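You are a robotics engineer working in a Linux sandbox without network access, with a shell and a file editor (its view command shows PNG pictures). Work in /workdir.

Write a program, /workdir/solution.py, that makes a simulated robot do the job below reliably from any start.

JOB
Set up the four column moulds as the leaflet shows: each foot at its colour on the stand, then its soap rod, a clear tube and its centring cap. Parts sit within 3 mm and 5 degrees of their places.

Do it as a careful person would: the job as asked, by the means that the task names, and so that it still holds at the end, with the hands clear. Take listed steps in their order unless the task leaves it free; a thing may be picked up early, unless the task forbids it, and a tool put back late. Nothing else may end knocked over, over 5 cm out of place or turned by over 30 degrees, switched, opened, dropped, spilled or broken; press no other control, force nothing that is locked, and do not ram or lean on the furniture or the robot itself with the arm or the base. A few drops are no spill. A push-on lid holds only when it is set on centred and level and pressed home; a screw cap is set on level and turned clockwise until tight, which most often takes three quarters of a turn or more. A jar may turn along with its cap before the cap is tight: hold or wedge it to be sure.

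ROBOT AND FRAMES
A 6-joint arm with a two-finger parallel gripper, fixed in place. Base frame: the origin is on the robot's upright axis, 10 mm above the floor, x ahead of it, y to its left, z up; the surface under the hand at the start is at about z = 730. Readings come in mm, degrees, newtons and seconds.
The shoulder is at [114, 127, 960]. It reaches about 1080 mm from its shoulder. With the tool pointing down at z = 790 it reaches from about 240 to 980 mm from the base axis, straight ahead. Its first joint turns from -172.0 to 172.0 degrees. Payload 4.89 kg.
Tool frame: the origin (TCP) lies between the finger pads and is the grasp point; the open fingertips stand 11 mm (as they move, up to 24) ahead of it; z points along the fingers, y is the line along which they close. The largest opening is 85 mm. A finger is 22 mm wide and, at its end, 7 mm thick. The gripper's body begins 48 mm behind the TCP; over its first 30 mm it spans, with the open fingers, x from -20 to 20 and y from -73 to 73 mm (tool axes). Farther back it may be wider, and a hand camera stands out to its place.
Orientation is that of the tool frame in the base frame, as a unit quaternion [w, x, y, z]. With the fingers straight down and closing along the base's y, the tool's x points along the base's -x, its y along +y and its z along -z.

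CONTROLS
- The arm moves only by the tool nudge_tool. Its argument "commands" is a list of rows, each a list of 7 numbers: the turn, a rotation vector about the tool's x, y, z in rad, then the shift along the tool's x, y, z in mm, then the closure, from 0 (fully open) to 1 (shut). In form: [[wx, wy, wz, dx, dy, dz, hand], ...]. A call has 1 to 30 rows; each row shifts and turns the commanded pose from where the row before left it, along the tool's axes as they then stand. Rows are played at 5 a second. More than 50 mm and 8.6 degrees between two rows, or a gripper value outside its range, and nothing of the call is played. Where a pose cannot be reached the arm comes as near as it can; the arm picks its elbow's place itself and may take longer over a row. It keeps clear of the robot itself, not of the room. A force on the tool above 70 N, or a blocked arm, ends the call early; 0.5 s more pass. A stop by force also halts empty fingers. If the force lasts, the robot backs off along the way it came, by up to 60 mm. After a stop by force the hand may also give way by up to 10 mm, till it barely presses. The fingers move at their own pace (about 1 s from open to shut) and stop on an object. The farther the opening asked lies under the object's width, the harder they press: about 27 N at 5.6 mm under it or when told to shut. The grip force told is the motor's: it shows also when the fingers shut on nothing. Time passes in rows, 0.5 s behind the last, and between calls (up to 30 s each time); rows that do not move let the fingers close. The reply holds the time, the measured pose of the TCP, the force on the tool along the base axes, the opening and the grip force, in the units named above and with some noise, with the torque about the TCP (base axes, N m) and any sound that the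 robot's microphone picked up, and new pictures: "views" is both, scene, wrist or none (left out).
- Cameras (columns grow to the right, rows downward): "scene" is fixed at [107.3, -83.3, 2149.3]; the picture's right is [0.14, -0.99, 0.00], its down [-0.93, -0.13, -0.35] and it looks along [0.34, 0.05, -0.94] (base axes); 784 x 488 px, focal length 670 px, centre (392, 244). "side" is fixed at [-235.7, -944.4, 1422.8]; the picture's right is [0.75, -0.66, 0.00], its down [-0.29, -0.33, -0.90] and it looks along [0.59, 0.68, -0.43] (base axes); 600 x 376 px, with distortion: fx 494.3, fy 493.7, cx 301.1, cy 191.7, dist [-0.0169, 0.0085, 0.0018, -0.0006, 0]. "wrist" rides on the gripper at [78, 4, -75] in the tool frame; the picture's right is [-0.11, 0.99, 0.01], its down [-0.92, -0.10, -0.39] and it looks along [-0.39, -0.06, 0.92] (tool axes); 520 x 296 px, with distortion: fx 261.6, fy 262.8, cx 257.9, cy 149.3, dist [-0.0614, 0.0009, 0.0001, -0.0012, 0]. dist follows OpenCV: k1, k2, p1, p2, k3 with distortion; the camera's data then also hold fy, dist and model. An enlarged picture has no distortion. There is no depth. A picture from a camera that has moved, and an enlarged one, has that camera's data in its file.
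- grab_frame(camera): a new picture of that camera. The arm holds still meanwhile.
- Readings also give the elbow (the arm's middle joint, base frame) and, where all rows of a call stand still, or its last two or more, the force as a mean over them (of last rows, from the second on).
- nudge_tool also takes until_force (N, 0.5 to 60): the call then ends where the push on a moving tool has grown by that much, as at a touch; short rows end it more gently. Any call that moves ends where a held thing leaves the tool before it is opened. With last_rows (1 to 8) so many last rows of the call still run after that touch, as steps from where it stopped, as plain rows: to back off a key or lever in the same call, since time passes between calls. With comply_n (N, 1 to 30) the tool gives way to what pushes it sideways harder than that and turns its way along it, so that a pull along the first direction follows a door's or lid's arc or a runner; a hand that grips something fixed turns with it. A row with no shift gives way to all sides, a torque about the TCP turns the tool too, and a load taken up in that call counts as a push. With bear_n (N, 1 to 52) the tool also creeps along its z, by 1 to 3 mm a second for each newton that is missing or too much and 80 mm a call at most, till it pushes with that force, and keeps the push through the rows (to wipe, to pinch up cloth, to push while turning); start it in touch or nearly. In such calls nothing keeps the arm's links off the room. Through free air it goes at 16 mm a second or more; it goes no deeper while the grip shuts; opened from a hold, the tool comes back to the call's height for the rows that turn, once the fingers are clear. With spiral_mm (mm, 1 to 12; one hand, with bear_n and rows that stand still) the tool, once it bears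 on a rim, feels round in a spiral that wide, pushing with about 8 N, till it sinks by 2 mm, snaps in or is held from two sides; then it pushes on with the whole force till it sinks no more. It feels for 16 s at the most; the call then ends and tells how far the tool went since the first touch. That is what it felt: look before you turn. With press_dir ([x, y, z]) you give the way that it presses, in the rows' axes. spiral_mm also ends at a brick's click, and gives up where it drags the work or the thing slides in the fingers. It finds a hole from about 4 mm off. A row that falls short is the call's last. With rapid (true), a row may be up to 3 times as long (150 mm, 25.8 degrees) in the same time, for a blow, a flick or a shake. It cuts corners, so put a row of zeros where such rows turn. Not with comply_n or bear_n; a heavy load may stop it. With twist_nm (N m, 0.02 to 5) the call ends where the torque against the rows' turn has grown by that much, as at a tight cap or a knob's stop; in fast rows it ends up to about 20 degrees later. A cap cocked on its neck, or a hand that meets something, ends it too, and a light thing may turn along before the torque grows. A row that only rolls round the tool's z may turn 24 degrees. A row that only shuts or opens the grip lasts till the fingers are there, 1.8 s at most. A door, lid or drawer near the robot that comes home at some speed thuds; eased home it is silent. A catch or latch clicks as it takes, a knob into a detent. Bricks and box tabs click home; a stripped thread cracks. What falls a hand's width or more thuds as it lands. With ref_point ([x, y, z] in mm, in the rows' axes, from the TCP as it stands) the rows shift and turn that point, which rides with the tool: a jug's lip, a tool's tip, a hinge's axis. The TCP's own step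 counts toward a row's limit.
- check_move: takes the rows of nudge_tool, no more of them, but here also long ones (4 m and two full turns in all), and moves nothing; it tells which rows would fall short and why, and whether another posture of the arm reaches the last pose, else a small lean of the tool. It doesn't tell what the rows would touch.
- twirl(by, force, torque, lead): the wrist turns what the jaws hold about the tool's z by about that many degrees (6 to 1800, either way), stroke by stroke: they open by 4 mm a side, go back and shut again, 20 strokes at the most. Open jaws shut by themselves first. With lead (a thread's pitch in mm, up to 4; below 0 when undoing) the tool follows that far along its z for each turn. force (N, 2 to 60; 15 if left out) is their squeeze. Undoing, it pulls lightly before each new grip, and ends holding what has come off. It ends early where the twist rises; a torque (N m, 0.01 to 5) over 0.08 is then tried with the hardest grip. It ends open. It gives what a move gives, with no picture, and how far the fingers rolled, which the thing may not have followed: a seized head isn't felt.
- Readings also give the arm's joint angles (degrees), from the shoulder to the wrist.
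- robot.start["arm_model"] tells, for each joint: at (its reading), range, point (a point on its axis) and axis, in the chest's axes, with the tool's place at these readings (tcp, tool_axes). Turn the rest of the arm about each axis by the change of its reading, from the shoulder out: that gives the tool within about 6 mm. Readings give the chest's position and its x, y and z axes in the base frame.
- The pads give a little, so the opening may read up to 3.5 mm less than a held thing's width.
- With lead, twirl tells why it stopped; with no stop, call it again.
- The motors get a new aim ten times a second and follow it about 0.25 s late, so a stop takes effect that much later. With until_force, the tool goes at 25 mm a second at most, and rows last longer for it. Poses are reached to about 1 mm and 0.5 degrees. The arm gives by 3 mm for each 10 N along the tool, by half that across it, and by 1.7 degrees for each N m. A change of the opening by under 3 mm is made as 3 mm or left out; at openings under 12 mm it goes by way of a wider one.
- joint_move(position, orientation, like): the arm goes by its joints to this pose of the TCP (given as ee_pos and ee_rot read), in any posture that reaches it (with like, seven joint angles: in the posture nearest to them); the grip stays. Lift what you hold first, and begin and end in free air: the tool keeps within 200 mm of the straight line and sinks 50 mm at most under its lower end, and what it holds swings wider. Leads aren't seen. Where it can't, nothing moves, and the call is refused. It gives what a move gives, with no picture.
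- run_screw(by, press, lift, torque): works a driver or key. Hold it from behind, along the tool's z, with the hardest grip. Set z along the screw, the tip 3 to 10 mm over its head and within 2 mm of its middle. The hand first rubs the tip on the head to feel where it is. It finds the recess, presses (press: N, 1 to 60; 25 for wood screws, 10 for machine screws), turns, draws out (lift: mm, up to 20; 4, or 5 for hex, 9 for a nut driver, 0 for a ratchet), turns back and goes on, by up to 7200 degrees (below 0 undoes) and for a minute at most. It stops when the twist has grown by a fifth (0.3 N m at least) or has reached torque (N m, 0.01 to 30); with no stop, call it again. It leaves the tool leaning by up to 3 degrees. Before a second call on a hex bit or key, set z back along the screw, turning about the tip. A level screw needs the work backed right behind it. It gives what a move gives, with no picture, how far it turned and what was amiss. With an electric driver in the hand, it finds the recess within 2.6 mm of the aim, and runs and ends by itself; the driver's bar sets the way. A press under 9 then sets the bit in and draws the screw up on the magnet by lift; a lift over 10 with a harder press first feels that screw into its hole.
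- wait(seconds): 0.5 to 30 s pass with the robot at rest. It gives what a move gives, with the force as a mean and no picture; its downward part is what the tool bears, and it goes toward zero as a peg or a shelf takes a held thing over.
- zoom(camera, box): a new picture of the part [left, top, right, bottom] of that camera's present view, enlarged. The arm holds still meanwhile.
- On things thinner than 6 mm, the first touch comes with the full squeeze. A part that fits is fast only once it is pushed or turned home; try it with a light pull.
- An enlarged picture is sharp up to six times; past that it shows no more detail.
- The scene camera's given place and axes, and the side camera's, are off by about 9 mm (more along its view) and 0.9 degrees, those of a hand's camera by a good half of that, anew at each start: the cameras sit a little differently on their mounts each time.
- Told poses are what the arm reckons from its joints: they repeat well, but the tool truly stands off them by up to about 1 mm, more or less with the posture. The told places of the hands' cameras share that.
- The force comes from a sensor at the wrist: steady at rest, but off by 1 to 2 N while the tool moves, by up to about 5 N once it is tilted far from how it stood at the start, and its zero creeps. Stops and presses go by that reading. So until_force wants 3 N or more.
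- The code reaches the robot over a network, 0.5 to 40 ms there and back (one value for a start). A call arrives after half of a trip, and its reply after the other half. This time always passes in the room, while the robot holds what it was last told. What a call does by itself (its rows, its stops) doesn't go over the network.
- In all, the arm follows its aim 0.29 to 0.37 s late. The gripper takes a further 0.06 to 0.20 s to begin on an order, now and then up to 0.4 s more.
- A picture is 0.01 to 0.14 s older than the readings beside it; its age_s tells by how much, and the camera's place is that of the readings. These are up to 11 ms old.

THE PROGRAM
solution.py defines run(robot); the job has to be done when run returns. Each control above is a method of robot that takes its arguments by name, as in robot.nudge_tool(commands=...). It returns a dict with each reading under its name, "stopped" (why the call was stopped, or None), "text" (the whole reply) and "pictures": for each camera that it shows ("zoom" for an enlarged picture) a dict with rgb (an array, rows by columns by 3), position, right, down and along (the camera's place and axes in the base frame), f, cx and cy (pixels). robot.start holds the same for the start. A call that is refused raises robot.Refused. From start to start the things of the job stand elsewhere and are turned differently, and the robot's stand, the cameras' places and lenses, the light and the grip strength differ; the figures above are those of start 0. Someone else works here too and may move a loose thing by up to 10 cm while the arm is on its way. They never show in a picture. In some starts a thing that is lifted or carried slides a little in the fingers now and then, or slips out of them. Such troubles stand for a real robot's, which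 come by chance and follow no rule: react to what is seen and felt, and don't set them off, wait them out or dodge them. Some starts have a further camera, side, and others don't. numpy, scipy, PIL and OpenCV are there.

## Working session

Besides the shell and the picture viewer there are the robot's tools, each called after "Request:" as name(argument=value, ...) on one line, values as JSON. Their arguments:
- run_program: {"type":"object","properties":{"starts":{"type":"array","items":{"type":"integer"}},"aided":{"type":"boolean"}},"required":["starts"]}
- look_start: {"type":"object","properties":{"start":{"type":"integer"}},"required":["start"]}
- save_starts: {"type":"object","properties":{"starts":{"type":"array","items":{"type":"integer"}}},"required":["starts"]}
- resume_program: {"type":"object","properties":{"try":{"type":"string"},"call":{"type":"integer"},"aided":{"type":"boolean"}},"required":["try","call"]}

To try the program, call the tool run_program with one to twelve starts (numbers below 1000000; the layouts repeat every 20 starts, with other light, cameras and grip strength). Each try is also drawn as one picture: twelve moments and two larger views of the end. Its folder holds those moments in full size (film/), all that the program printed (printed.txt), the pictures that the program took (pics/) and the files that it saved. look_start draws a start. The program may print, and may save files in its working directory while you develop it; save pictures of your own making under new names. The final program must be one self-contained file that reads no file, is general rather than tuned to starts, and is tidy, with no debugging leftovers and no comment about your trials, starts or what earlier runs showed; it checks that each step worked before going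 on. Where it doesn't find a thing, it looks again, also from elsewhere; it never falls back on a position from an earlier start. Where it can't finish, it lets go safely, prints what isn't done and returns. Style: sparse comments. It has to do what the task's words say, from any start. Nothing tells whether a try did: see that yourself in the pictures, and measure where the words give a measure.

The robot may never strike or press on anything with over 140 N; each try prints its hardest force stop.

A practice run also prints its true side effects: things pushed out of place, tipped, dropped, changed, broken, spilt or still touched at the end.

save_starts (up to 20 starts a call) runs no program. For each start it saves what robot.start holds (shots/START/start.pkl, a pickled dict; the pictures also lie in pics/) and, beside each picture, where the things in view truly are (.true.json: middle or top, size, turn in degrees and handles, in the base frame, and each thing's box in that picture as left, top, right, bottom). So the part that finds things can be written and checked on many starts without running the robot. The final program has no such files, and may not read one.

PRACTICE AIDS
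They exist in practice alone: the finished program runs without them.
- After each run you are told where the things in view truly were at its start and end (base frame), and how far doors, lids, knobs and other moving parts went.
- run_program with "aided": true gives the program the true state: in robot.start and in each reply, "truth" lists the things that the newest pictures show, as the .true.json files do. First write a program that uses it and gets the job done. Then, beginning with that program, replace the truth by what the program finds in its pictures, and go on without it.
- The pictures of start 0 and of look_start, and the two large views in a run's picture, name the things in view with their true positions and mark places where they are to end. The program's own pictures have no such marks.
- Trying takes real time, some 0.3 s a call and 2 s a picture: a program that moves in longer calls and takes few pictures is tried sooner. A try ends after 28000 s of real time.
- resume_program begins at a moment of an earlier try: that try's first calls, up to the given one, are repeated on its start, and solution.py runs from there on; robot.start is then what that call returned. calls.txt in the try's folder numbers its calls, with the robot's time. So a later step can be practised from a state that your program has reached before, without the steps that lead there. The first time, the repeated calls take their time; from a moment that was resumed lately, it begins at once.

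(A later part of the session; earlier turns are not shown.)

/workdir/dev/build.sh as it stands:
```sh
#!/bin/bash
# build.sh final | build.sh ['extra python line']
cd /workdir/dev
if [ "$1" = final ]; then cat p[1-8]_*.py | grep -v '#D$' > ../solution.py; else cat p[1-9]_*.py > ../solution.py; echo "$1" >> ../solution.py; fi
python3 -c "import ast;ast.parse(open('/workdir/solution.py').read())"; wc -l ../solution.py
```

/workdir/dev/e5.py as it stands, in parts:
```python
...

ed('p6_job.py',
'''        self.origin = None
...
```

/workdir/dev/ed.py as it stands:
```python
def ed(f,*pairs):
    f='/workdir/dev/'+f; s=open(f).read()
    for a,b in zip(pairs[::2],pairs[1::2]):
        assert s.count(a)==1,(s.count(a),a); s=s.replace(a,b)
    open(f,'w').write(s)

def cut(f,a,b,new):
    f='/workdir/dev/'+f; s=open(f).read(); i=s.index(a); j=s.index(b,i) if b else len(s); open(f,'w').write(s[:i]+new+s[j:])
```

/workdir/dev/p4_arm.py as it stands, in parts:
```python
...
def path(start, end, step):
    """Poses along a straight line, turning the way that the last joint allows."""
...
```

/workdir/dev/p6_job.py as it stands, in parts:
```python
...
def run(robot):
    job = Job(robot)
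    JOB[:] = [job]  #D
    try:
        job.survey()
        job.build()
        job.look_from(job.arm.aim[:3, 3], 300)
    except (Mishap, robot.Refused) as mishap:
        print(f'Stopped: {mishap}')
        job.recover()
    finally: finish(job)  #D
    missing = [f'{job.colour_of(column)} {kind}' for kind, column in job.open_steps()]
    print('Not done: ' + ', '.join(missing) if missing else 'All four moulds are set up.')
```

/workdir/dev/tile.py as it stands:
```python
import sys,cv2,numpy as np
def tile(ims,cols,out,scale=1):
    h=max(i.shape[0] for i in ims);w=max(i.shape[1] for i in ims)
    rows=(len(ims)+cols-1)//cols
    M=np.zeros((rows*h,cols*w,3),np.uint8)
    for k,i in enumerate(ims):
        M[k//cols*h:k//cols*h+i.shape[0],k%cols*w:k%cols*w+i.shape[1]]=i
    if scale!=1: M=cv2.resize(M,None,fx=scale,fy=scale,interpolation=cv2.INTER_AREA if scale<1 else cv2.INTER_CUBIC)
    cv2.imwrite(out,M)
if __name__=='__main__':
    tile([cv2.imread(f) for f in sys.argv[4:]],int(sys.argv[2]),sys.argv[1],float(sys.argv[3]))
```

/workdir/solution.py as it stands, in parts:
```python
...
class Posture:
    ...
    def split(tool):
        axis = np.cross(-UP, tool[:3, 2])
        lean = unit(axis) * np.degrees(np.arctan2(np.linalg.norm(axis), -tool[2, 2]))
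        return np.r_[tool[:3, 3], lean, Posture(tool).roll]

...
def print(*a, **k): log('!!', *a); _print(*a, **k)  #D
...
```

Request:
run_program(starts=[1,3,4,5,6,10], aided=true)

```text
start 1: the program ran to its end; ended at 887 s after 533 calls; force stops 0; side effects: none; picture: runs/015_start1/film.png
truly, at the start (base frame, mm): column mould stand middle [653.0, -156.0, 748.0], turned 156.0 degrees; yellow mould foot middle [655.0, 79.0, 762.0], turned -64.0 degrees; yellow soap star rod middle [568.0, -384.0, 801.0], turned -77.0 degrees; clear mould tube middle [473.0, -508.0, 790.0], turned 160.0 degrees; yellow centring cap middle [497.0, 236.0, 754.0], turned -111.0 degrees; red mould foot middle [741.0, 93.0, 762.0], turned -128.0 degrees; red soap heart rod middle [720.0, -384.0, 801.0], turned -76.0 degrees; clear mould tube middle [552.0, -479.0, 790.0], turned -17.0 degrees; red centring cap middle [793.0, 182.0, 754.0], turned -167.0 degrees; purple mould foot middle [584.0, 136.0, 762.0], turned 76.0 degrees; purple soap hexagon rod middle [489.0, -384.0, 801.0], turned -177.0 degrees; clear mould tube middle [652.0, -483.0, 790.0], turned -143.0 degrees; purple centring cap middle [614.0, 197.0, 754.0], turned -143.0 degrees; green mould foot middle [493.0, 121.0, 762.0], turned 91.0 degrees; green soap leaf rod middle [645.0, -385.0, 801.0], turned -121.0 degrees; clear mould tube middle [742.0, -458.0, 790.0], turned -143.0 degrees
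truly, at the end (base frame, mm): column mould stand middle [653.0, -156.0, 748.0], turned 156.0 degrees; yellow mould foot middle [754.0, -209.0, 767.0], turned 156.0 degrees; yellow soap star rod middle [755.0, -209.0, 823.0], turned -60.0 degrees; clear mould tube middle [614.0, -148.0, 814.0], turned -162.0 degrees; yellow centring cap middle [754.0, -209.0, 856.0], turned -132.0 degrees; red mould foot middle [685.0, -178.0, 767.0], turned 156.0 degrees; red soap heart rod middle [685.0, -178.0, 823.0], turned 156.0 degrees; clear mould tube middle [685.0, -178.0, 814.0], turned -22.0 degrees; red centring cap middle [685.0, -178.0, 856.0], turned 157.0 degrees; purple mould foot middle [615.0, -148.0, 767.0], turned 156.0 degrees; purple soap hexagon rod middle [615.0, -148.0, 823.0], turned -144.0 degrees; clear mould tube middle [753.0, -209.0, 814.0], turned -121.0 degrees; purple centring cap middle [615.0, -148.0, 856.0], turned 156.0 degrees; green mould foot middle [546.0, -117.0, 767.0], turned 156.0 degrees; green soap leaf rod middle [546.0, -118.0, 823.0], turned -25.0 degrees; clear mould tube middle [546.0, -117.0, 814.0], turned -124.0 degrees
purple column: the purple foot left the fingers
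yellow column: the yellow rod left the fingers
green column: the green rod left the fingers
yellow column: the tube left the fingers
yellow column: the yellow cap left the fingers
All four moulds are set up.

start 3: the program ran to its end; ended at 1097 s after 538 calls; force stops 0; side effects: none; picture: runs/015_start3/film.png
truly, at the start (base frame, mm): column mould stand middle [630.0, -149.0, 756.0], turned -87.0 degrees; yellow mould foot middle [625.0, 117.0, 770.0], turned -25.0 degrees; yellow soap star rod middle [629.0, -409.0, 808.0], turned 160.0 degrees; clear mould tube middle [519.0, -548.0, 793.0], turned 140.0 degrees; yellow centring cap middle [738.0, 198.0, 761.0], turned 44.0 degrees; red mould foot middle [525.0, 98.0, 770.0], turned -145.0 degrees; red soap heart rod middle [779.0, -440.0, 808.0], turned -51.0 degrees; clear mould tube middle [623.0, -502.0, 797.0], turned 13.0 degrees; red centring cap middle [553.0, 186.0, 761.0], turned -74.0 degrees; purple mould foot middle [819.0, -20.0, 762.0], turned 41.0 degrees; purple soap hexagon rod middle [556.0, -395.0, 808.0], turned 77.0 degrees; clear mould tube middle [715.0, -550.0, 797.0], turned 16.0 degrees; purple centring cap middle [809.0, 226.0, 761.0], turned -132.0 degrees; green mould foot middle [709.0, 103.0, 770.0], turned -136.0 degrees; green soap leaf rod middle [705.0, -425.0, 808.0], turned -106.0 degrees; clear mould tube middle [762.0, -502.0, 797.0], turned 158.0 degrees
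truly, at the end (base frame, mm): column mould stand middle [630.0, -149.0, 756.0], turned -87.0 degrees; yellow mould foot middle [632.0, -38.0, 775.0], turned -87.0 degrees; yellow soap star rod middle [631.0, -37.0, 829.0], turned 56.0 degrees; clear mould tube middle [639.0, -185.0, 820.0], turned 137.0 degrees; yellow centring cap middle [632.0, -37.0, 861.0], turned -15.0 degrees; red mould foot middle [636.0, -112.0, 775.0], turned -87.0 degrees; red soap heart rod middle [636.0, -112.0, 829.0], turned -87.0 degrees; clear mould tube middle [632.0, -38.0, 820.0], turned 10.0 degrees; red centring cap middle [636.0, -112.0, 861.0], turned -87.0 degrees; purple mould foot middle [640.0, -186.0, 775.0], turned -87.0 degrees; purple soap hexagon rod middle [640.0, -186.0, 829.0], turned 33.0 degrees; clear mould tube middle [644.0, -260.0, 820.0], turned -19.0 degrees; purple centring cap middle [640.0, -186.0, 861.0], turned 153.0 degrees; green mould foot middle [644.0, -260.0, 775.0], turned -87.0 degrees; green soap leaf rod middle [644.0, -259.0, 829.0], turned -87.0 degrees; clear mould tube middle [636.0, -112.0, 820.0], turned 50.0 degrees
purple column: the purple foot left the fingers
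yellow column: the yellow rod left the fingers
purple column: the tube left the fingers
red column: the red cap left the fingers
All four moulds are set up.

start 4: the program ran to its end; ended at 1057 s after 565 calls; force stops 0; side effects: none; picture: runs/015_start4/film.png
truly, at the start (base frame, mm): column mould stand middle [626.0, -129.0, 740.0], turned -13.0 degrees; yellow mould foot middle [571.0, 254.0, 754.0], turned -167.0 degrees; yellow soap star rod middle [543.0, -275.0, 791.0], turned 149.0 degrees; clear mould tube middle [439.0, -375.0, 780.0], turned 69.0 degrees; yellow centring cap middle [609.0, 339.0, 746.0], turned -71.0 degrees; red mould foot middle [491.0, 296.0, 754.0], turned 53.0 degrees; red soap heart rod middle [688.0, -314.0, 791.0], turned -54.0 degrees; clear mould tube middle [512.0, -352.0, 780.0], turned 125.0 degrees; red centring cap middle [705.0, 283.0, 746.0], turned 42.0 degrees; purple mould foot middle [665.0, 213.0, 754.0], turned -154.0 degrees; purple soap hexagon rod middle [472.0, -258.0, 791.0], turned 19.0 degrees; clear mould tube middle [584.0, -357.0, 780.0], turned 9.0 degrees; purple centring cap middle [547.0, 374.0, 746.0], turned -46.0 degrees; green mould foot middle [739.0, 175.0, 754.0], turned -119.0 degrees; green soap leaf rod middle [617.0, -295.0, 791.0], turned 92.0 degrees; clear mould tube middle [861.0, -398.0, 772.0], turned -39.0 degrees
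truly, at the end (base frame, mm): column mould stand middle [626.0, -129.0, 740.0], turned -13.0 degrees; yellow mould foot middle [521.0, -96.0, 758.0], turned -13.0 degrees; yellow soap star rod middle [520.0, -98.0, 812.0], turned 131.0 degrees; clear mould tube middle [662.0, -130.0, 803.0], turned 79.0 degrees; yellow centring cap middle [521.0, -97.0, 844.0], turned -86.0 degrees; red mould foot middle [593.0, -113.0, 758.0], turned -13.0 degrees; red soap heart rod middle [593.0, -114.0, 812.0], turned -13.0 degrees; clear mould tube middle [521.0, -97.0, 803.0], turned 93.0 degrees; red centring cap middle [593.0, -113.0, 844.0], turned -13.0 degrees; purple mould foot middle [663.0, -130.0, 758.0], turned -13.0 degrees; purple soap hexagon rod middle [663.0, -131.0, 812.0], turned 47.0 degrees; clear mould tube middle [592.0, -113.0, 803.0], turned 24.0 degrees; purple centring cap middle [662.0, -130.0, 844.0], turned -73.0 degrees; green mould foot middle [734.0, -147.0, 758.0], turned -13.0 degrees; green soap leaf rod middle [734.0, -148.0, 812.0], turned -13.0 degrees; clear mould tube middle [734.0, -147.0, 803.0], turned 75.0 degrees
green column: the green foot left the fingers
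purple column: the purple rod left the fingers
green column: the tube is no longer where it was
green column: the tube left the fingers
green column: the fingers did not get down to the tube
green column: the green cap left the fingers
All four moulds are set up.

start 5: the program ran to its end; ended at 951 s after 529 calls; force stops 0; side effects: none; picture: runs/015_start5/film.png
truly, at the start (base frame, mm): column mould stand middle [475.0, -34.0, 758.0], turned -48.0 degrees; yellow mould foot middle [415.0, 217.0, 772.0], turned -4.0 degrees; yellow soap star rod middle [431.0, -264.0, 809.0], turned -139.0 degrees; clear mould tube middle [358.0, -364.0, 798.0], turned 101.0 degrees; yellow centring cap middle [340.0, 327.0, 763.0], turned 41.0 degrees; red mould foot middle [600.0, 221.0, 772.0], turned -163.0 degrees; red soap heart rod middle [581.0, -261.0, 809.0], turned -39.0 degrees; clear mould tube middle [437.0, -385.0, 798.0], turned 97.0 degrees; red centring cap middle [605.0, 319.0, 763.0], turned 92.0 degrees; purple mould foot middle [509.0, 214.0, 772.0], turned -86.0 degrees; purple soap hexagon rod middle [356.0, -266.0, 809.0], turned 66.0 degrees; clear mould tube middle [476.0, -318.0, 798.0], turned -85.0 degrees; purple centring cap middle [513.0, 314.0, 763.0], turned -28.0 degrees; green mould foot middle [330.0, 223.0, 772.0], turned 83.0 degrees; green soap leaf rod middle [507.0, -262.0, 809.0], turned -35.0 degrees; clear mould tube middle [595.0, -352.0, 798.0], turned -101.0 degrees
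truly, at the end (base frame, mm): column mould stand middle [476.0, -34.0, 758.0], turned -48.0 degrees; yellow mould foot middle [408.0, 53.0, 776.0], turned -47.0 degrees; yellow soap star rod middle [409.0, 52.0, 829.0], turned -119.0 degrees; clear mould tube middle [408.0, 53.0, 821.0], turned 129.0 degrees; yellow centring cap middle [409.0, 53.0, 861.0], turned 25.0 degrees; red mould foot middle [457.0, -1.0, 776.0], turned -48.0 degrees; red soap heart rod middle [457.0, -2.0, 829.0], turned -48.0 degrees; clear mould tube middle [506.0, -56.0, 821.0], turned 127.0 degrees; red centring cap middle [457.0, -1.0, 861.0], turned -48.0 degrees; purple mould foot middle [506.0, -56.0, 776.0], turned -48.0 degrees; purple soap hexagon rod middle [506.0, -56.0, 829.0], turned 72.0 degrees; clear mould tube middle [555.0, -111.0, 821.0], turned -64.0 degrees; purple centring cap middle [506.0, -56.0, 861.0], turned -108.0 degrees; green mould foot middle [555.0, -110.0, 776.0], turned -48.0 degrees; green soap leaf rod middle [555.0, -110.0, 829.0], turned 132.0 degrees; clear mould tube middle [457.0, -1.0, 821.0], turned -92.0 degrees
green column: the green foot left the fingers
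green column: the green rod left the fingers
yellow column: the tube left the fingers
purple column: the purple cap left the fingers
All four moulds are set up.

start 6: the program ran to its end; ended at 1311 s after 625 calls; force stops 0; side effects: none; picture: runs/015_start6/film.png
truly, at the start (base frame, mm): column mould stand middle [489.0, 30.0, 756.0], turned 116.0 degrees; yellow mould foot middle [445.0, 274.0, 771.0], turned 134.0 degrees; yellow soap star rod middle [450.0, -238.0, 809.0], turned -178.0 degrees; clear mould tube middle [334.0, -316.0, 797.0], turned -148.0 degrees; yellow centring cap middle [355.0, 329.0, 762.0], turned 64.0 degrees; red mould foot middle [524.0, 262.0, 771.0], turned -9.0 degrees; red soap heart rod middle [596.0, -288.0, 809.0], turned -62.0 degrees; clear mould tube middle [416.0, -313.0, 797.0], turned -170.0 degrees; red centring cap middle [658.0, 401.0, 759.0], turned -113.0 degrees; purple mould foot middle [369.0, 251.0, 771.0], turned -28.0 degrees; purple soap hexagon rod middle [378.0, -214.0, 809.0], turned -90.0 degrees; clear mould tube middle [495.0, -371.0, 797.0], turned 50.0 degrees; purple centring cap middle [530.0, 339.0, 762.0], turned 112.0 degrees; green mould foot middle [610.0, 302.0, 771.0], turned -2.0 degrees; green soap leaf rod middle [524.0, -263.0, 809.0], turned -125.0 degrees; clear mould tube middle [713.0, -337.0, 789.0], turned 101.0 degrees
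truly, at the end (base frame, mm): column mould stand middle [489.0, 31.0, 756.0], turned 116.0 degrees; yellow mould foot middle [532.0, -73.0, 775.0], turned 116.0 degrees; yellow soap star rod middle [533.0, -74.0, 830.0], turned -171.0 degrees; clear mould tube middle [433.0, 128.0, 821.0], turned -7.0 degrees; yellow centring cap middle [532.0, -72.0, 863.0], turned -27.0 degrees; red mould foot middle [499.0, -6.0, 775.0], turned 117.0 degrees; red soap heart rod middle [500.0, -6.0, 830.0], turned 117.0 degrees; clear mould tube middle [532.0, -73.0, 821.0], turned -174.0 degrees; red centring cap middle [500.0, -7.0, 863.0], turned 116.0 degrees; purple mould foot middle [466.0, 61.0, 775.0], turned 116.0 degrees; purple soap hexagon rod middle [466.0, 61.0, 830.0], turned -124.0 degrees; clear mould tube middle [500.0, -6.0, 821.0], turned 60.0 degrees; purple centring cap middle [466.0, 62.0, 863.0], turned 56.0 degrees; green mould foot middle [432.0, 128.0, 775.0], turned 117.0 degrees; green soap leaf rod middle [432.0, 128.0, 830.0], turned -64.0 degrees; clear mould tube middle [466.0, 61.0, 821.0], turned 94.0 degrees
red column: the red foot left the fingers
green column: the green foot is no longer where it was
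red column: the red rod left the fingers
red column: the tube left the fingers
red column: the red cap left the fingers
All four moulds are set up.

start 10: the program ran to its end; ended at 995 s after 535 calls; force stops 0; side effects: none; picture: runs/015_start10/film.png
truly, at the start (base frame, mm): column mould stand middle [612.0, -137.0, 753.0], turned -6.0 degrees; yellow mould foot middle [572.0, 97.0, 767.0], turned 97.0 degrees; yellow soap star rod middle [532.0, -359.0, 805.0], turned -134.0 degrees; clear mould tube middle [459.0, -465.0, 794.0], turned -2.0 degrees; yellow centring cap middle [478.0, 150.0, 759.0], turned 105.0 degrees; red mould foot middle [482.0, 56.0, 767.0], turned -20.0 degrees; red soap heart rod middle [687.0, -354.0, 805.0], turned -38.0 degrees; clear mould tube middle [548.0, -481.0, 794.0], turned -7.0 degrees; red centring cap middle [747.0, 229.0, 759.0], turned 2.0 degrees; purple mould foot middle [773.0, 110.0, 767.0], turned -39.0 degrees; purple soap hexagon rod middle [454.0, -362.0, 805.0], turned -68.0 degrees; clear mould tube middle [617.0, -464.0, 794.0], turned -68.0 degrees; purple centring cap middle [567.0, 184.0, 759.0], turned -64.0 degrees; green mould foot middle [652.0, 131.0, 767.0], turned -155.0 degrees; green soap leaf rod middle [610.0, -356.0, 805.0], turned 43.0 degrees; clear mould tube middle [695.0, -457.0, 794.0], turned 17.0 degrees
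truly, at the end (base frame, mm): column mould stand middle [612.0, -137.0, 753.0], turned -6.0 degrees; yellow mould foot middle [499.0, -117.0, 772.0], turned -6.0 degrees; yellow soap star rod middle [500.0, -119.0, 827.0], turned -150.0 degrees; clear mould tube middle [725.0, -140.0, 818.0], turned 42.0 degrees; yellow centring cap middle [500.0, -117.0, 860.0], turned 66.0 degrees; red mould foot middle [575.0, -125.0, 772.0], turned -6.0 degrees; red soap heart rod middle [576.0, -125.0, 827.0], turned -5.0 degrees; clear mould tube middle [650.0, -134.0, 818.0], turned 37.0 degrees; red centring cap middle [575.0, -124.0, 860.0], turned -6.0 degrees; purple mould foot middle [650.0, -133.0, 772.0], turned -6.0 degrees; purple soap hexagon rod middle [650.0, -134.0, 827.0], turned -6.0 degrees; clear mould tube middle [499.0, -117.0, 818.0], turned -94.0 degrees; purple centring cap middle [650.0, -134.0, 860.0], turned -66.0 degrees; green mould foot middle [725.0, -140.0, 772.0], turned -6.0 degrees; green soap leaf rod middle [725.0, -140.0, 827.0], turned 174.0 degrees; clear mould tube middle [575.0, -124.0, 818.0], turned 47.0 degrees
green column: the green foot left the fingers
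green column: the green rod left the fingers
yellow column: the tube left the fingers
red column: the red cap left the fingers
All four moulds are set up.
```

```bash
cd /workdir/dev && mkdir -p bak015 && cp p*.py bak015/ && python3 - <<'EOF'
from ed import *
ed('p6_job.py','''    except (Mishap, robot.Refused) as mishap:
        print(f'Stopped: {mishap}')''','''    except Exception as error:
        print(f'Stopped: {error!r}')''')
EOF
./build.sh final; cd ..; python3 - <<'EOF'
import ast,re,collections
s=open('solution.py').read(); t=ast.parse(s)
names=collections.Counter(re.findall(r'\w+',s))
for n in ast.walk(t):
    if isinstance(n,(ast.FunctionDef,ast.ClassDef)) and names[n.name]<2: print('unused def',n.name)
    if isinstance(n,ast.FunctionDef):
        st={x.id for x in ast.walk(n) if isinstance(x,ast.Name) and isinstance(x.ctx,ast.Store)}|{a.arg for a in n.args.args}
        ld={x.id for x in ast.walk(n) if isinstance(x,ast.Name) and isinstance(x.ctx,ast.Load)}
        if st-ld-{'_','self'}: print('unused local',n.name,st-ld-{'_','self'})
for n in t.body:
    if isinstance(n,ast.Assign):
        for x in ast.walk(n.targets[0]):
            if isinstance(x,ast.Name) and names[x.id]<2: print('unused const',x.id)
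at={x.attr for x in ast.walk(t) if isinstance(x,ast.Attribute) and isinstance(x.ctx,ast.Store)}-{x.attr for x in ast.walk(t) if isinstance(x,ast.Attribute) and isinstance(x.ctx,ast.Load)}
print('unused attr',at)
import builtins
ld={x.id for x in ast.walk(t) if isinstance(x,ast.Name) and isinstance(x.ctx,ast.Load)}
st={x.id for x in ast.walk(t) if isinstance(x,ast.Name) and isinstance(x.ctx,ast.Store)}|{x.arg for x in ast.walk(t) if isinstance(x,ast.arg)}|{x.name for x in ast.walk(t) if isinstance(x,(ast.FunctionDef,ast.ClassDef,ast.ExceptHandler))}|{(x.asname or x.name) for x in ast.walk(t) if isinstance(x,ast.alias)}
print('undefined',ld-st-set(dir(builtins)))
print('long',[(i+1,len(l)) for i,l in enumerate(s.split('\n')) if len(l)>120])
EOF
grep -n "#" solution.py | grep -v -- "-----"; grep -n "print(\|open(\|import " solution.py; grep -n "self.map\b" solution.py; tail -16 solution.py
```

```text
1600 ../solution.py
unused def run
unused def __str__
unused attr set()
undefined set()
long []
539:    # A clear tube makes a light ground darker and greener, and a dark one less blue.
542:    # Straight edges of all sorts resemble a lying tube, so it counts for less.
1166:        # The floor between the robot and the table would count as tall, since it shows no grain.
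1291:# How far over its seat a part first meets what it goes into or onto, and where it is sighted before.
5:import itertools
6:from collections import namedtuple
7:from functools import cached_property
9:import cv2
10:import numpy as np
11:from scipy import ndimage
12:from scipy.spatial import KDTree
13:from scipy.spatial.transform import Rotation
1155:                    print(f'At first sight {mishap}')
1545:                print(f'While letting go: {mishap}')
1574:                print(f'{self.colour_of(column)} column: {mishap}')
1597:        print(f'Stopped: {error!r}')
1600:    print('Not done: ' + ', '.join(missing) if missing else 'All four moulds are set up.')
                setbacks[column] += not self.do_step(kind, column)
            elif all(map(self.intact, range(4))):
                return


def run(robot):
    job = Job(robot)
    try:
        job.survey()
        job.build()
        job.look_from(job.arm.aim[:3, 3], 300)
    except Exception as error:
        print(f'Stopped: {error!r}')
        job.recover()
    missing = [f'{job.colour_of(column)} {kind}' for kind, column in job.open_steps()]
    print('Not done: ' + ', '.join(missing) if missing else 'All four moulds are set up.')
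```

```bash
cd /workdir && cp solution.py dev/final_v1.py
```

```text
(no output)
```

Request:
run_program(starts=[41,43,48,49,51,52,53,54,55,57])

```text
start 41: the program ran to its end; ended at 852 s after 459 calls; force stops 0; side effects: none; picture: runs/016_start41/film.png
truly, at the start (base frame, mm): column mould stand middle [653.0, -156.0, 748.0], turned 156.0 degrees; yellow mould foot middle [655.0, 79.0, 762.0], turned -64.0 degrees; yellow soap star rod middle [568.0, -384.0, 801.0], turned -77.0 degrees; clear mould tube middle [473.0, -508.0, 790.0], turned 160.0 degrees; yellow centring cap middle [497.0, 236.0, 754.0], turned -111.0 degrees; red mould foot middle [741.0, 92.0, 762.0], turned -128.0 degrees; red soap heart rod middle [720.0, -384.0, 801.0], turned -76.0 degrees; clear mould tube middle [552.0, -480.0, 790.0], turned -17.0 degrees; red centring cap middle [793.0, 182.0, 754.0], turned -167.0 degrees; purple mould foot middle [584.0, 136.0, 762.0], turned 76.0 degrees; purple soap hexagon rod middle [489.0, -385.0, 801.0], turned -177.0 degrees; clear mould tube middle [652.0, -483.0, 790.0], turned -143.0 degrees; purple centring cap middle [614.0, 196.0, 754.0], turned -144.0 degrees; green mould foot middle [493.0, 121.0, 762.0], turned 91.0 degrees; green soap leaf rod middle [644.0, -385.0, 801.0], turned -121.0 degrees; clear mould tube middle [742.0, -458.0, 790.0], turned -143.0 degrees
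truly, at the end (base frame, mm): column mould stand middle [653.0, -156.0, 748.0], turned 156.0 degrees; yellow mould foot middle [753.0, -210.0, 767.0], turned 156.0 degrees; yellow soap star rod middle [754.0, -209.0, 823.0], turned -60.0 degrees; clear mould tube middle [614.0, -147.0, 814.0], turned -153.0 degrees; yellow centring cap middle [753.0, -210.0, 856.0], turned -132.0 degrees; red mould foot middle [684.0, -179.0, 767.0], turned 156.0 degrees; red soap heart rod middle [685.0, -179.0, 823.0], turned 156.0 degrees; clear mould tube middle [684.0, -180.0, 814.0], turned -19.0 degrees; red centring cap middle [684.0, -180.0, 856.0], turned 156.0 degrees; purple mould foot middle [615.0, -148.0, 767.0], turned 156.0 degrees; purple soap hexagon rod middle [615.0, -148.0, 823.0], turned -144.0 degrees; clear mould tube middle [753.0, -210.0, 814.0], turned -122.0 degrees; purple centring cap middle [614.0, -148.0, 856.0], turned 156.0 degrees; green mould foot middle [546.0, -118.0, 767.0], turned 156.0 degrees; green soap leaf rod middle [546.0, -117.0, 823.0], turned 156.0 degrees; clear mould tube middle [546.0, -118.0, 814.0], turned 51.0 degrees
yellow column: the tube left the fingers
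All four moulds are set up.

start 43: the program ran to its end; ended at 794 s after 427 calls; force stops 0; side effects: none; picture: runs/016_start43/film.png
truly, at the start (base frame, mm): column mould stand middle [630.0, -149.0, 756.0], turned -87.0 degrees; yellow mould foot middle [625.0, 117.0, 770.0], turned -25.0 degrees; yellow soap star rod middle [629.0, -409.0, 808.0], turned 160.0 degrees; clear mould tube middle [518.0, -549.0, 793.0], turned 139.0 degrees; yellow centring cap middle [738.0, 198.0, 761.0], turned 44.0 degrees; red mould foot middle [525.0, 98.0, 770.0], turned -145.0 degrees; red soap heart rod middle [779.0, -440.0, 808.0], turned -51.0 degrees; clear mould tube middle [623.0, -502.0, 797.0], turned 13.0 degrees; red centring cap middle [553.0, 186.0, 761.0], turned -74.0 degrees; purple mould foot middle [819.0, -20.0, 762.0], turned 41.0 degrees; purple soap hexagon rod middle [556.0, -395.0, 808.0], turned 77.0 degrees; clear mould tube middle [715.0, -550.0, 797.0], turned 16.0 degrees; purple centring cap middle [809.0, 226.0, 761.0], turned -132.0 degrees; green mould foot middle [709.0, 103.0, 770.0], turned -136.0 degrees; green soap leaf rod middle [705.0, -425.0, 808.0], turned -106.0 degrees; clear mould tube middle [762.0, -502.0, 797.0], turned 158.0 degrees
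truly, at the end (base frame, mm): column mould stand middle [630.0, -149.0, 756.0], turned -87.0 degrees; yellow mould foot middle [632.0, -38.0, 775.0], turned -87.0 degrees; yellow soap star rod middle [633.0, -39.0, 829.0], turned -159.0 degrees; clear mould tube middle [643.0, -261.0, 820.0], turned 121.0 degrees; yellow centring cap middle [632.0, -37.0, 861.0], turned -14.0 degrees; red mould foot middle [636.0, -112.0, 775.0], turned -87.0 degrees; red soap heart rod middle [636.0, -112.0, 829.0], turned -86.0 degrees; clear mould tube middle [632.0, -38.0, 820.0], turned -3.0 degrees; red centring cap middle [636.0, -113.0, 861.0], turned -87.0 degrees; purple mould foot middle [640.0, -185.0, 775.0], turned -87.0 degrees; purple soap hexagon rod middle [641.0, -186.0, 829.0], turned 33.0 degrees; clear mould tube middle [639.0, -185.0, 820.0], turned -24.0 degrees; purple centring cap middle [640.0, -185.0, 861.0], turned 153.0 degrees; green mould foot middle [644.0, -260.0, 775.0], turned -87.0 degrees; green soap leaf rod middle [644.0, -260.0, 829.0], turned -87.0 degrees; clear mould tube middle [636.0, -112.0, 820.0], turned -148.0 degrees
green column: the green rod left the fingers
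All four moulds are set up.

start 48: the program ran to its end; ended at 763 s after 424 calls; force stops 0; side effects: none; picture: runs/016_start48/film.png
truly, at the start (base frame, mm): column mould stand middle [481.0, -247.0, 755.0], turned 162.0 degrees; yellow mould foot middle [549.0, 60.0, 769.0], turned -96.0 degrees; yellow soap star rod middle [389.0, -411.0, 809.0], turned -53.0 degrees; clear mould tube middle [314.0, -509.0, 797.0], turned 76.0 degrees; yellow centring cap middle [386.0, 177.0, 760.0], turned -160.0 degrees; red mould foot middle [379.0, 97.0, 769.0], turned 48.0 degrees; red soap heart rod middle [550.0, -417.0, 809.0], turned 0.0 degrees; clear mould tube middle [384.0, -496.0, 797.0], turned 6.0 degrees; red centring cap middle [672.0, 224.0, 757.0], turned 21.0 degrees; purple mould foot middle [644.0, 11.0, 769.0], turned 118.0 degrees; purple soap hexagon rod middle [308.0, -410.0, 809.0], turned -2.0 degrees; clear mould tube middle [479.0, -504.0, 797.0], turned -118.0 degrees; purple centring cap middle [541.0, 149.0, 760.0], turned 29.0 degrees; green mould foot middle [466.0, 82.0, 769.0], turned -169.0 degrees; green soap leaf rod middle [468.0, -413.0, 809.0], turned 143.0 degrees; clear mould tube middle [582.0, -521.0, 797.0], turned -75.0 degrees
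truly, at the end (base frame, mm): column mould stand middle [481.0, -247.0, 755.0], turned 162.0 degrees; yellow mould foot middle [588.0, -292.0, 774.0], turned 162.0 degrees; yellow soap star rod middle [589.0, -291.0, 831.0], turned -54.0 degrees; clear mould tube middle [366.0, -218.0, 822.0], turned 111.0 degrees; yellow centring cap middle [588.0, -292.0, 865.0], turned 162.0 degrees; red mould foot middle [515.0, -268.0, 774.0], turned 162.0 degrees; red soap heart rod middle [516.0, -268.0, 831.0], turned 162.0 degrees; clear mould tube middle [441.0, -244.0, 822.0], turned -25.0 degrees; red centring cap middle [515.0, -268.0, 865.0], turned 162.0 degrees; purple mould foot middle [441.0, -243.0, 774.0], turned 162.0 degrees; purple soap hexagon rod middle [441.0, -243.0, 831.0], turned 42.0 degrees; clear mould tube middle [515.0, -268.0, 822.0], turned -117.0 degrees; purple centring cap middle [441.0, -243.0, 865.0], turned -18.0 degrees; green mould foot middle [367.0, -218.0, 774.0], turned 162.0 degrees; green soap leaf rod middle [366.0, -219.0, 831.0], turned 162.0 degrees; clear mould tube middle [588.0, -292.0, 822.0], turned -64.0 degrees
All four moulds are set up.

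start 49: the program ran to its end; ended at 1029 s after 546 calls; force stops 0; side effects: none; picture: runs/016_start49/film.png
truly, at the start (base frame, mm): column mould stand middle [637.0, -9.0, 752.0], turned -3.0 degrees; yellow mould foot middle [665.0, 252.0, 766.0], turned -109.0 degrees; yellow soap star rod middle [582.0, -278.0, 803.0], turned -74.0 degrees; clear mould tube middle [484.0, -370.0, 792.0], turned 85.0 degrees; yellow centring cap middle [654.0, 353.0, 758.0], turned -62.0 degrees; red mould foot middle [476.0, 176.0, 766.0], turned 62.0 degrees; red soap heart rod middle [730.0, -292.0, 803.0], turned -17.0 degrees; clear mould tube middle [583.0, -355.0, 792.0], turned -70.0 degrees; red centring cap middle [756.0, 369.0, 758.0], turned 52.0 degrees; purple mould foot middle [577.0, 216.0, 766.0], turned -21.0 degrees; purple soap hexagon rod middle [506.0, -273.0, 803.0], turned 153.0 degrees; clear mould tube middle [677.0, -409.0, 792.0], turned 7.0 degrees; purple centring cap middle [462.0, 305.0, 758.0], turned -32.0 degrees; green mould foot middle [739.0, 243.0, 766.0], turned 137.0 degrees; green soap leaf rod middle [655.0, -284.0, 803.0], turned -50.0 degrees; clear mould tube middle [812.0, -368.0, 784.0], turned -122.0 degrees
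truly, at the end (base frame, mm): column mould stand middle [637.0, -9.0, 752.0], turned -3.0 degrees; yellow mould foot middle [529.0, 5.0, 770.0], turned -3.0 degrees; yellow soap star rod middle [530.0, 5.0, 823.0], turned -75.0 degrees; clear mould tube middle [601.0, 0.0, 815.0], turned 120.0 degrees; yellow centring cap middle [529.0, 5.0, 855.0], turned -75.0 degrees; red mould foot middle [601.0, 0.0, 770.0], turned -3.0 degrees; red soap heart rod middle [602.0, 0.0, 823.0], turned -2.0 degrees; clear mould tube middle [528.0, 5.0, 815.0], turned -69.0 degrees; red centring cap middle [601.0, 0.0, 855.0], turned -2.0 degrees; purple mould foot middle [674.0, -2.0, 770.0], turned -3.0 degrees; purple soap hexagon rod middle [674.0, -2.0, 823.0], turned 178.0 degrees; clear mould tube middle [745.0, -6.0, 815.0], turned 43.0 degrees; purple centring cap middle [673.0, -2.0, 855.0], turned -63.0 degrees; green mould foot middle [745.0, -6.0, 770.0], turned -3.0 degrees; green soap leaf rod middle [745.0, -5.0, 823.0], turned -3.0 degrees; clear mould tube middle [674.0, -2.0, 815.0], turned -101.0 degrees
All four moulds are set up.

start 51: the program ran to its end; ended at 751 s after 453 calls; force stops 0; side effects: none; picture: runs/016_start51/film.png
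truly, at the start (base frame, mm): column mould stand middle [663.0, -128.0, 743.0], turned 60.0 degrees; yellow mould foot middle [733.0, 135.0, 757.0], turned 52.0 degrees; yellow soap star rod middle [570.0, -364.0, 796.0], turned -168.0 degrees; clear mould tube middle [462.0, -432.0, 785.0], turned 76.0 degrees; yellow centring cap middle [460.0, 238.0, 748.0], turned -74.0 degrees; red mould foot middle [463.0, 104.0, 757.0], turned -144.0 degrees; red soap heart rod middle [724.0, -399.0, 796.0], turned -21.0 degrees; clear mould tube middle [545.0, -462.0, 785.0], turned -141.0 degrees; red centring cap middle [634.0, 230.0, 748.0], turned -129.0 degrees; purple mould foot middle [642.0, 125.0, 757.0], turned 31.0 degrees; purple soap hexagon rod middle [494.0, -348.0, 796.0], turned 142.0 degrees; clear mould tube middle [609.0, -476.0, 785.0], turned -25.0 degrees; purple centring cap middle [513.0, 189.0, 748.0], turned -115.0 degrees; green mould foot middle [556.0, 115.0, 757.0], turned -89.0 degrees; green soap leaf rod middle [647.0, -380.0, 796.0], turned 123.0 degrees; clear mould tube middle [700.0, -477.0, 785.0], turned -123.0 degrees
truly, at the end (base frame, mm): column mould stand middle [663.0, -128.0, 743.0], turned 60.0 degrees; yellow mould foot middle [598.0, -222.0, 762.0], turned 59.0 degrees; yellow soap star rod middle [599.0, -224.0, 818.0], turned -156.0 degrees; clear mould tube middle [638.0, -157.0, 809.0], turned 161.0 degrees; yellow centring cap middle [598.0, -222.0, 851.0], turned -156.0 degrees; red mould foot middle [638.0, -157.0, 762.0], turned 60.0 degrees; red soap heart rod middle [639.0, -157.0, 818.0], turned 60.0 degrees; clear mould tube middle [598.0, -222.0, 809.0], turned 158.0 degrees; red centring cap middle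 [638.0, -157.0, 851.0], turned 59.0 degrees; purple mould foot middle [676.0, -91.0, 762.0], turned 60.0 degrees; purple soap hexagon rod middle [677.0, -91.0, 818.0], turned -120.0 degrees; clear mould tube middle [714.0, -26.0, 809.0], turned 68.0 degrees; purple centring cap middle [677.0, -92.0, 851.0], turned -60.0 degrees; green mould foot middle [714.0, -25.0, 762.0], turned 60.0 degrees; green soap leaf rod middle [714.0, -26.0, 818.0], turned 60.0 degrees; clear mould tube middle [676.0, -92.0, 809.0], turned -40.0 degrees
red column: the tube is no longer where it was
All four moulds are set up.

start 52: the program ran to its end; ended at 838 s after 458 calls; force stops 0; side effects: none; picture: runs/016_start52/film.png
truly, at the start (base frame, mm): column mould stand middle [627.0, -99.0, 760.0], turned 10.0 degrees; yellow mould foot middle [671.0, 177.0, 775.0], turned 167.0 degrees; yellow soap star rod middle [560.0, -298.0, 815.0], turned -128.0 degrees; clear mould tube middle [506.0, -360.0, 803.0], turned -140.0 degrees; yellow centring cap middle [525.0, 325.0, 766.0], turned 178.0 degrees; red mould foot middle [520.0, 183.0, 774.0], turned -165.0 degrees; red soap heart rod middle [717.0, -269.0, 815.0], turned -29.0 degrees; clear mould tube middle [571.0, -419.0, 803.0], turned -60.0 degrees; red centring cap middle [786.0, 289.0, 766.0], turned -27.0 degrees; purple mould foot middle [768.0, 62.0, 767.0], turned -146.0 degrees; purple soap hexagon rod middle [482.0, -313.0, 815.0], turned -22.0 degrees; clear mould tube middle [688.0, -464.0, 795.0], turned -144.0 degrees; purple centring cap middle [630.0, 297.0, 766.0], turned 105.0 degrees; green mould foot middle [598.0, 224.0, 775.0], turned 62.0 degrees; green soap leaf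 rod middle [639.0, -283.0, 815.0], turned 177.0 degrees; clear mould tube middle [744.0, -332.0, 803.0], turned -88.0 degrees
truly, at the end (base frame, mm): column mould stand middle [628.0, -99.0, 760.0], turned 10.0 degrees; yellow mould foot middle [511.0, -112.0, 780.0], turned 11.0 degrees; yellow soap star rod middle [511.0, -114.0, 837.0], turned 155.0 degrees; clear mould tube middle [511.0, -112.0, 828.0], turned -110.0 degrees; yellow centring cap middle [511.0, -112.0, 871.0], turned 154.0 degrees; red mould foot middle [587.0, -99.0, 780.0], turned 10.0 degrees; red soap heart rod middle [588.0, -99.0, 837.0], turned 11.0 degrees; clear mould tube middle [664.0, -85.0, 828.0], turned -21.0 degrees; red centring cap middle [587.0, -98.0, 871.0], turned 11.0 degrees; purple mould foot middle [664.0, -85.0, 780.0], turned 10.0 degrees; purple soap hexagon rod middle [664.0, -85.0, 837.0], turned 70.0 degrees; clear mould tube middle [740.0, -71.0, 828.0], turned -108.0 degrees; purple centring cap middle [664.0, -85.0, 871.0], turned 130.0 degrees; green mould foot middle [741.0, -70.0, 780.0], turned 10.0 degrees; green soap leaf rod middle [740.0, -70.0, 837.0], turned -170.0 degrees; clear mould tube middle [588.0, -98.0, 828.0], turned -67.0 degrees
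All four moulds are set up.

start 53: the program ran to its end; ended at 1254 s after 561 calls; force stops 0; side effects: none; picture: runs/016_start53/film.png
truly, at the start (base frame, mm): column mould stand middle [562.0, -114.0, 759.0], turned -30.0 degrees; yellow mould foot middle [493.0, 102.0, 774.0], turned -176.0 degrees; yellow soap star rod middle [479.0, -386.0, 813.0], turned 3.0 degrees; clear mould tube middle [418.0, -482.0, 801.0], turned -171.0 degrees; yellow centring cap middle [475.0, 186.0, 765.0], turned 161.0 degrees; red mould foot middle [397.0, 98.0, 774.0], turned -3.0 degrees; red soap heart rod middle [635.0, -373.0, 813.0], turned -34.0 degrees; clear mould tube middle [484.0, -456.0, 801.0], turned 37.0 degrees; red centring cap middle [701.0, 229.0, 761.0], turned -52.0 degrees; purple mould foot middle [643.0, 86.0, 774.0], turned -67.0 degrees; purple soap hexagon rod middle [400.0, -396.0, 813.0], turned 166.0 degrees; clear mould tube middle [589.0, -498.0, 801.0], turned 105.0 degrees; purple centring cap middle [402.0, 215.0, 765.0], turned 13.0 degrees; green mould foot middle [568.0, 94.0, 774.0], turned 27.0 degrees; green soap leaf rod middle [557.0, -380.0, 813.0], turned 65.0 degrees; clear mould tube middle [750.0, -465.0, 793.0], turned 162.0 degrees
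truly, at the end (base frame, mm): column mould stand middle [562.0, -114.0, 759.0], turned -30.0 degrees; yellow mould foot middle [466.0, -49.0, 779.0], turned -30.0 degrees; yellow soap star rod middle [465.0, -48.0, 835.0], turned 44.0 degrees; clear mould tube middle [418.0, -482.0, 801.0], turned -171.0 degrees; yellow centring cap middle [465.0, -49.0, 868.0], turned 115.0 degrees; red mould foot middle [397.0, 98.0, 774.0], turned -3.0 degrees; red soap heart rod middle [635.0, -373.0, 813.0], turned -34.0 degrees; clear mould tube middle [465.0, -49.0, 826.0], turned -12.0 degrees; red centring cap middle [701.0, 229.0, 761.0], turned -52.0 degrees; purple mould foot middle [600.0, -126.0, 779.0], turned -30.0 degrees; purple soap hexagon rod middle [599.0, -125.0, 835.0], turned -149.0 degrees; clear mould tube middle [665.0, -164.0, 826.0], turned 134.0 degrees; purple centring cap middle [599.0, -125.0, 868.0], turned -30.0 degrees; green mould foot middle [666.0, -164.0, 779.0], turned -30.0 degrees; green soap leaf rod middle [665.0, -164.0, 835.0], turned 150.0 degrees; clear mould tube middle [600.0, -125.0, 826.0], turned 170.0 degrees
yellow column: the yellow foot is no longer where it was
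red column: the red foot is no longer where it was
red column: the red foot is no longer where it was
red column: the red foot is no longer where it was
red column: the red foot is no longer where it was
red column: the red foot is no longer where it was
red column: the red foot is no longer where it was
red column: the red foot is no longer where it was
red column: the red foot is no longer where it was
red column: the red foot is no longer where it was
red column: the red foot is no longer where it was
red column: the red foot is no longer where it was
red column: the red foot is no longer where it was
Not done: red foot, red rod, red tube, red cap

start 54: the program ran to its end; ended at 766 s after 452 calls; force stops 0; side effects: none; picture: runs/016_start54/film.png
truly, at the start (base frame, mm): column mould stand middle [555.0, 2.0, 743.0], turned -92.0 degrees; yellow mould foot middle [544.0, 295.0, 757.0], turned 169.0 degrees; yellow soap star rod middle [490.0, -237.0, 797.0], turned -115.0 degrees; clear mould tube middle [419.0, -354.0, 785.0], turned -8.0 degrees; yellow centring cap middle [347.0, 419.0, 749.0], turned 29.0 degrees; red mould foot middle [633.0, 262.0, 757.0], turned -61.0 degrees; red soap heart rod middle [646.0, -255.0, 797.0], turned -46.0 degrees; clear mould tube middle [479.0, -304.0, 785.0], turned 0.0 degrees; red centring cap middle [667.0, 389.0, 748.0], turned 22.0 degrees; purple mould foot middle [378.0, 297.0, 757.0], turned -84.0 degrees; purple soap hexagon rod middle [410.0, -228.0, 797.0], turned 139.0 degrees; clear mould tube middle [579.0, -374.0, 785.0], turned -170.0 degrees; purple centring cap middle [468.0, 388.0, 749.0], turned -88.0 degrees; green mould foot middle [451.0, 309.0, 757.0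], turned 90.0 degrees; green soap leaf rod middle [568.0, -245.0, 797.0], turned -173.0 degrees; clear mould tube middle [836.0, -196.0, 777.0], turned 180.0 degrees
truly, at the end (base frame, mm): column mould stand middle [555.0, 2.0, 743.0], turned -92.0 degrees; yellow mould foot middle [567.0, 117.0, 762.0], turned -92.0 degrees; yellow soap star rod middle [568.0, 119.0, 818.0], turned -20.0 degrees; clear mould tube middle [558.0, -114.0, 809.0], turned -30.0 degrees; yellow centring cap middle [566.0, 118.0, 852.0], turned 52.0 degrees; red mould foot middle [565.0, 41.0, 762.0], turned -92.0 degrees; red soap heart rod middle [563.0, 41.0, 818.0], turned -92.0 degrees; clear mould tube middle [564.0, 40.0, 809.0], turned 45.0 degrees; red centring cap middle [565.0, 40.0, 852.0], turned -92.0 degrees; purple mould foot middle [561.0, -37.0, 762.0], turned -92.0 degrees; purple soap hexagon rod middle [561.0, -37.0, 818.0], turned 87.0 degrees; clear mould tube middle [561.0, -37.0, 809.0], turned 161.0 degrees; purple centring cap middle [561.0, -37.0, 852.0], turned 147.0 degrees; green mould foot middle [558.0, -114.0, 762.0], turned -92.0 degrees; green soap leaf rod middle [558.0, -114.0, 818.0], turned -93.0 degrees; clear mould tube middle [566.0, 117.0, 809.0], turned -98.0 degrees
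purple column: the purple foot left the fingers
purple column: the purple foot left the fingers
green column: the green rod left the fingers
All four moulds are set up.

start 55: the program ran to its end; ended at 812 s after 453 calls; force stops 0; side effects: none; picture: runs/016_start55/film.png
truly, at the start (base frame, mm): column mould stand middle [490.0, -258.0, 754.0], turned 167.0 degrees; yellow mould foot middle [536.0, 22.0, 768.0], turned 84.0 degrees; yellow soap star rod middle [435.0, -419.0, 806.0], turned -39.0 degrees; clear mould tube middle [333.0, -490.0, 795.0], turned 138.0 degrees; yellow centring cap middle [532.0, 121.0, 759.0], turned 7.0 degrees; red mould foot middle [622.0, 20.0, 768.0], turned -165.0 degrees; red soap heart rod middle [585.0, -436.0, 806.0], turned -37.0 degrees; clear mould tube middle [415.0, -515.0, 795.0], turned -78.0 degrees; red centring cap middle [622.0, 131.0, 759.0], turned -144.0 degrees; purple mould foot middle [362.0, 96.0, 768.0], turned 160.0 degrees; purple soap hexagon rod middle [358.0, -412.0, 806.0], turned -26.0 degrees; clear mould tube middle [477.0, -500.0, 795.0], turned -146.0 degrees; purple centring cap middle [387.0, 159.0, 759.0], turned 108.0 degrees; green mould foot middle [448.0, 45.0, 768.0], turned 172.0 degrees; green soap leaf rod middle [509.0, -428.0, 806.0], turned -66.0 degrees; clear mould tube middle [558.0, -541.0, 795.0], turned -1.0 degrees
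truly, at the end (base frame, mm): column mould stand middle [490.0, -258.0, 754.0], turned 167.0 degrees; yellow mould foot middle [597.0, -291.0, 773.0], turned 167.0 degrees; yellow soap star rod middle [598.0, -290.0, 827.0], turned -49.0 degrees; clear mould tube middle [452.0, -256.0, 818.0], turned -177.0 degrees; yellow centring cap middle [597.0, -291.0, 859.0], turned 23.0 degrees; red mould foot middle [524.0, -275.0, 773.0], turned 167.0 degrees; red soap heart rod middle [525.0, -274.0, 827.0], turned 167.0 degrees; clear mould tube middle [524.0, -275.0, 818.0], turned -63.0 degrees; red centring cap middle [525.0, -276.0, 859.0], turned 167.0 degrees; purple mould foot middle [452.0, -257.0, 773.0], turned 167.0 degrees; purple soap hexagon rod middle [453.0, -257.0, 827.0], turned 47.0 degrees; clear mould tube middle [597.0, -292.0, 818.0], turned 155.0 degrees; purple centring cap middle [452.0, -257.0, 859.0], turned 47.0 degrees; green mould foot middle [379.0, -240.0, 773.0], turned 167.0 degrees; green soap leaf rod middle [380.0, -239.0, 827.0], turned -13.0 degrees; clear mould tube middle [379.0, -240.0, 818.0], turned 32.0 degrees
All four moulds are set up.

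start 57: the program ran to its end; ended at 706 s after 415 calls; force stops 0; side effects: none; picture: runs/016_start57/film.png
truly, at the start (base frame, mm): column mould stand middle [632.0, -145.0, 749.0], turned 100.0 degrees; yellow mould foot middle [632.0, 86.0, 763.0], turned 18.0 degrees; yellow soap star rod middle [589.0, -380.0, 801.0], turned -18.0 degrees; clear mould tube middle [500.0, -432.0, 790.0], turned 173.0 degrees; yellow centring cap middle [602.0, 190.0, 755.0], turned -133.0 degrees; red mould foot middle [708.0, 83.0, 763.0], turned -129.0 degrees; red soap heart rod middle [739.0, -393.0, 801.0], turned -44.0 degrees; clear mould tube middle [558.0, -487.0, 790.0], turned -68.0 degrees; red centring cap middle [800.0, 235.0, 753.0], turned 47.0 degrees; purple mould foot middle [797.0, 118.0, 763.0], turned -136.0 degrees; purple soap hexagon rod middle [511.0, -377.0, 801.0], turned 51.0 degrees; clear mould tube middle [698.0, -518.0, 790.0], turned 65.0 degrees; purple centring cap middle [526.0, 212.0, 755.0], turned -5.0 degrees; green mould foot middle [540.0, 74.0, 763.0], turned 82.0 degrees; green soap leaf rod middle [663.0, -387.0, 801.0], turned 64.0 degrees; clear mould tube middle [760.0, -492.0, 790.0], turned 160.0 degrees
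truly, at the end (base frame, mm): column mould stand middle [632.0, -145.0, 749.0], turned 100.0 degrees; yellow mould foot middle [643.0, -256.0, 768.0], turned 100.0 degrees; yellow soap star rod middle [644.0, -256.0, 822.0], turned -44.0 degrees; clear mould tube middle [643.0, -256.0, 814.0], turned -172.0 degrees; yellow centring cap middle [643.0, -256.0, 855.0], turned 172.0 degrees; red mould foot middle [630.0, -184.0, 768.0], turned 100.0 degrees; red soap heart rod middle [631.0, -183.0, 822.0], turned 101.0 degrees; clear mould tube middle [630.0, -184.0, 814.0], turned -74.0 degrees; red centring cap middle [630.0, -183.0, 855.0], turned 100.0 degrees; purple mould foot middle [618.0, -110.0, 768.0], turned 100.0 degrees; purple soap hexagon rod middle [619.0, -110.0, 822.0], turned 100.0 degrees; clear mould tube middle [607.0, -37.0, 814.0], turned 39.0 degrees; purple centring cap middle [619.0, -110.0, 855.0], turned -80.0 degrees; green mould foot middle [606.0, -37.0, 768.0], turned 100.0 degrees; green soap leaf rod middle [606.0, -37.0, 822.0], turned 100.0 degrees; clear mould tube middle [618.0, -110.0, 814.0], turned 78.0 degrees
All four moulds are set up.
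```

```bash
cd /workdir; cd runs/016_start53; ls pics | wc -l; ls pics | sed -n '1,6p'; grep -n "" calls.txt | sed -n '95,125p' | cut -c1-110
```

```text
530
000_scene.json
000_scene.png
000_side.json
000_side.png
000_wrist.json
000_wrist.png
95:95 197.5 s zoom
96:96 201.5 s nudge_tool
97:97 201.5 s zoom
98:98 205.5 s nudge_tool
99:99 205.5 s zoom
100:100 229.9 s nudge_tool
101:101 231.8 s nudge_tool
102:102 231.9 s zoom
103:103 235.9 s nudge_tool
104:104 238.1 s nudge_tool
105:105 238.1 s zoom
106:106 238.2 s zoom
107:107 238.2 s zoom
108:108 238.3 s zoom
109:109 238.3 s zoom
110:110 250.3 s nudge_tool
111:111 250.4 s zoom
112:112 253.7 s nudge_tool
113:113 253.8 s zoom
114:114 257.7 s nudge_tool
115:115 257.7 s zoom
116:116 264.1 s nudge_tool
117:117 264.2 s zoom
118:118 292.4 s nudge_tool
119:119 294.3 s nudge_tool
120:120 294.3 s zoom
121:121 298.6 s nudge_tool
122:122 300.8 s nudge_tool
123:123 300.8 s zoom
124:124 300.9 s zoom
125:125 300.9 s zoom
```

```bash
cd /workdir/dev; cat > pz.py <<'EOF'
import sys,glob,cv2,os
from tile import tile
r=sorted(glob.glob(f'/workdir/runs/*{sys.argv[1]}'))[-1]; ims=[]
for a in sys.argv[2:]:
    a=[int(x) for x in a.split('-')]
    for n in range(a[0],a[-1]+1):
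        for f in glob.glob(f'{r}/pics/{n:03d}_*.png'):
            im=cv2.resize(cv2.imread(f),(390,222),interpolation=cv2.INTER_AREA); cv2.putText(im,os.path.basename(f)[:3],(4,18),0,.6,(0,255,255),2); ims.append(im)
tile(ims,4,'/workdir/my/a.png')
EOF
ls ../runs/016_start53/pics/*.png | sed -n '50,70p' | xargs -n1 basename | tr '\n' ' '; python3 pz.py 016_start53 44-59
```

```text
100_zoom.png 102_zoom.png 103_zoom.png 109_zoom.png 111_zoom.png 114_zoom.png 116_zoom.png 118_zoom.png 122_zoom.png 125_zoom.png 126_zoom.png 127_zoom.png 128_zoom.png 129_zoom.png 132_zoom.png 134_zoom.png 136_zoom.png 139_zoom.png 143_zoom.png 146_zoom.png 147_zoom.png 
```

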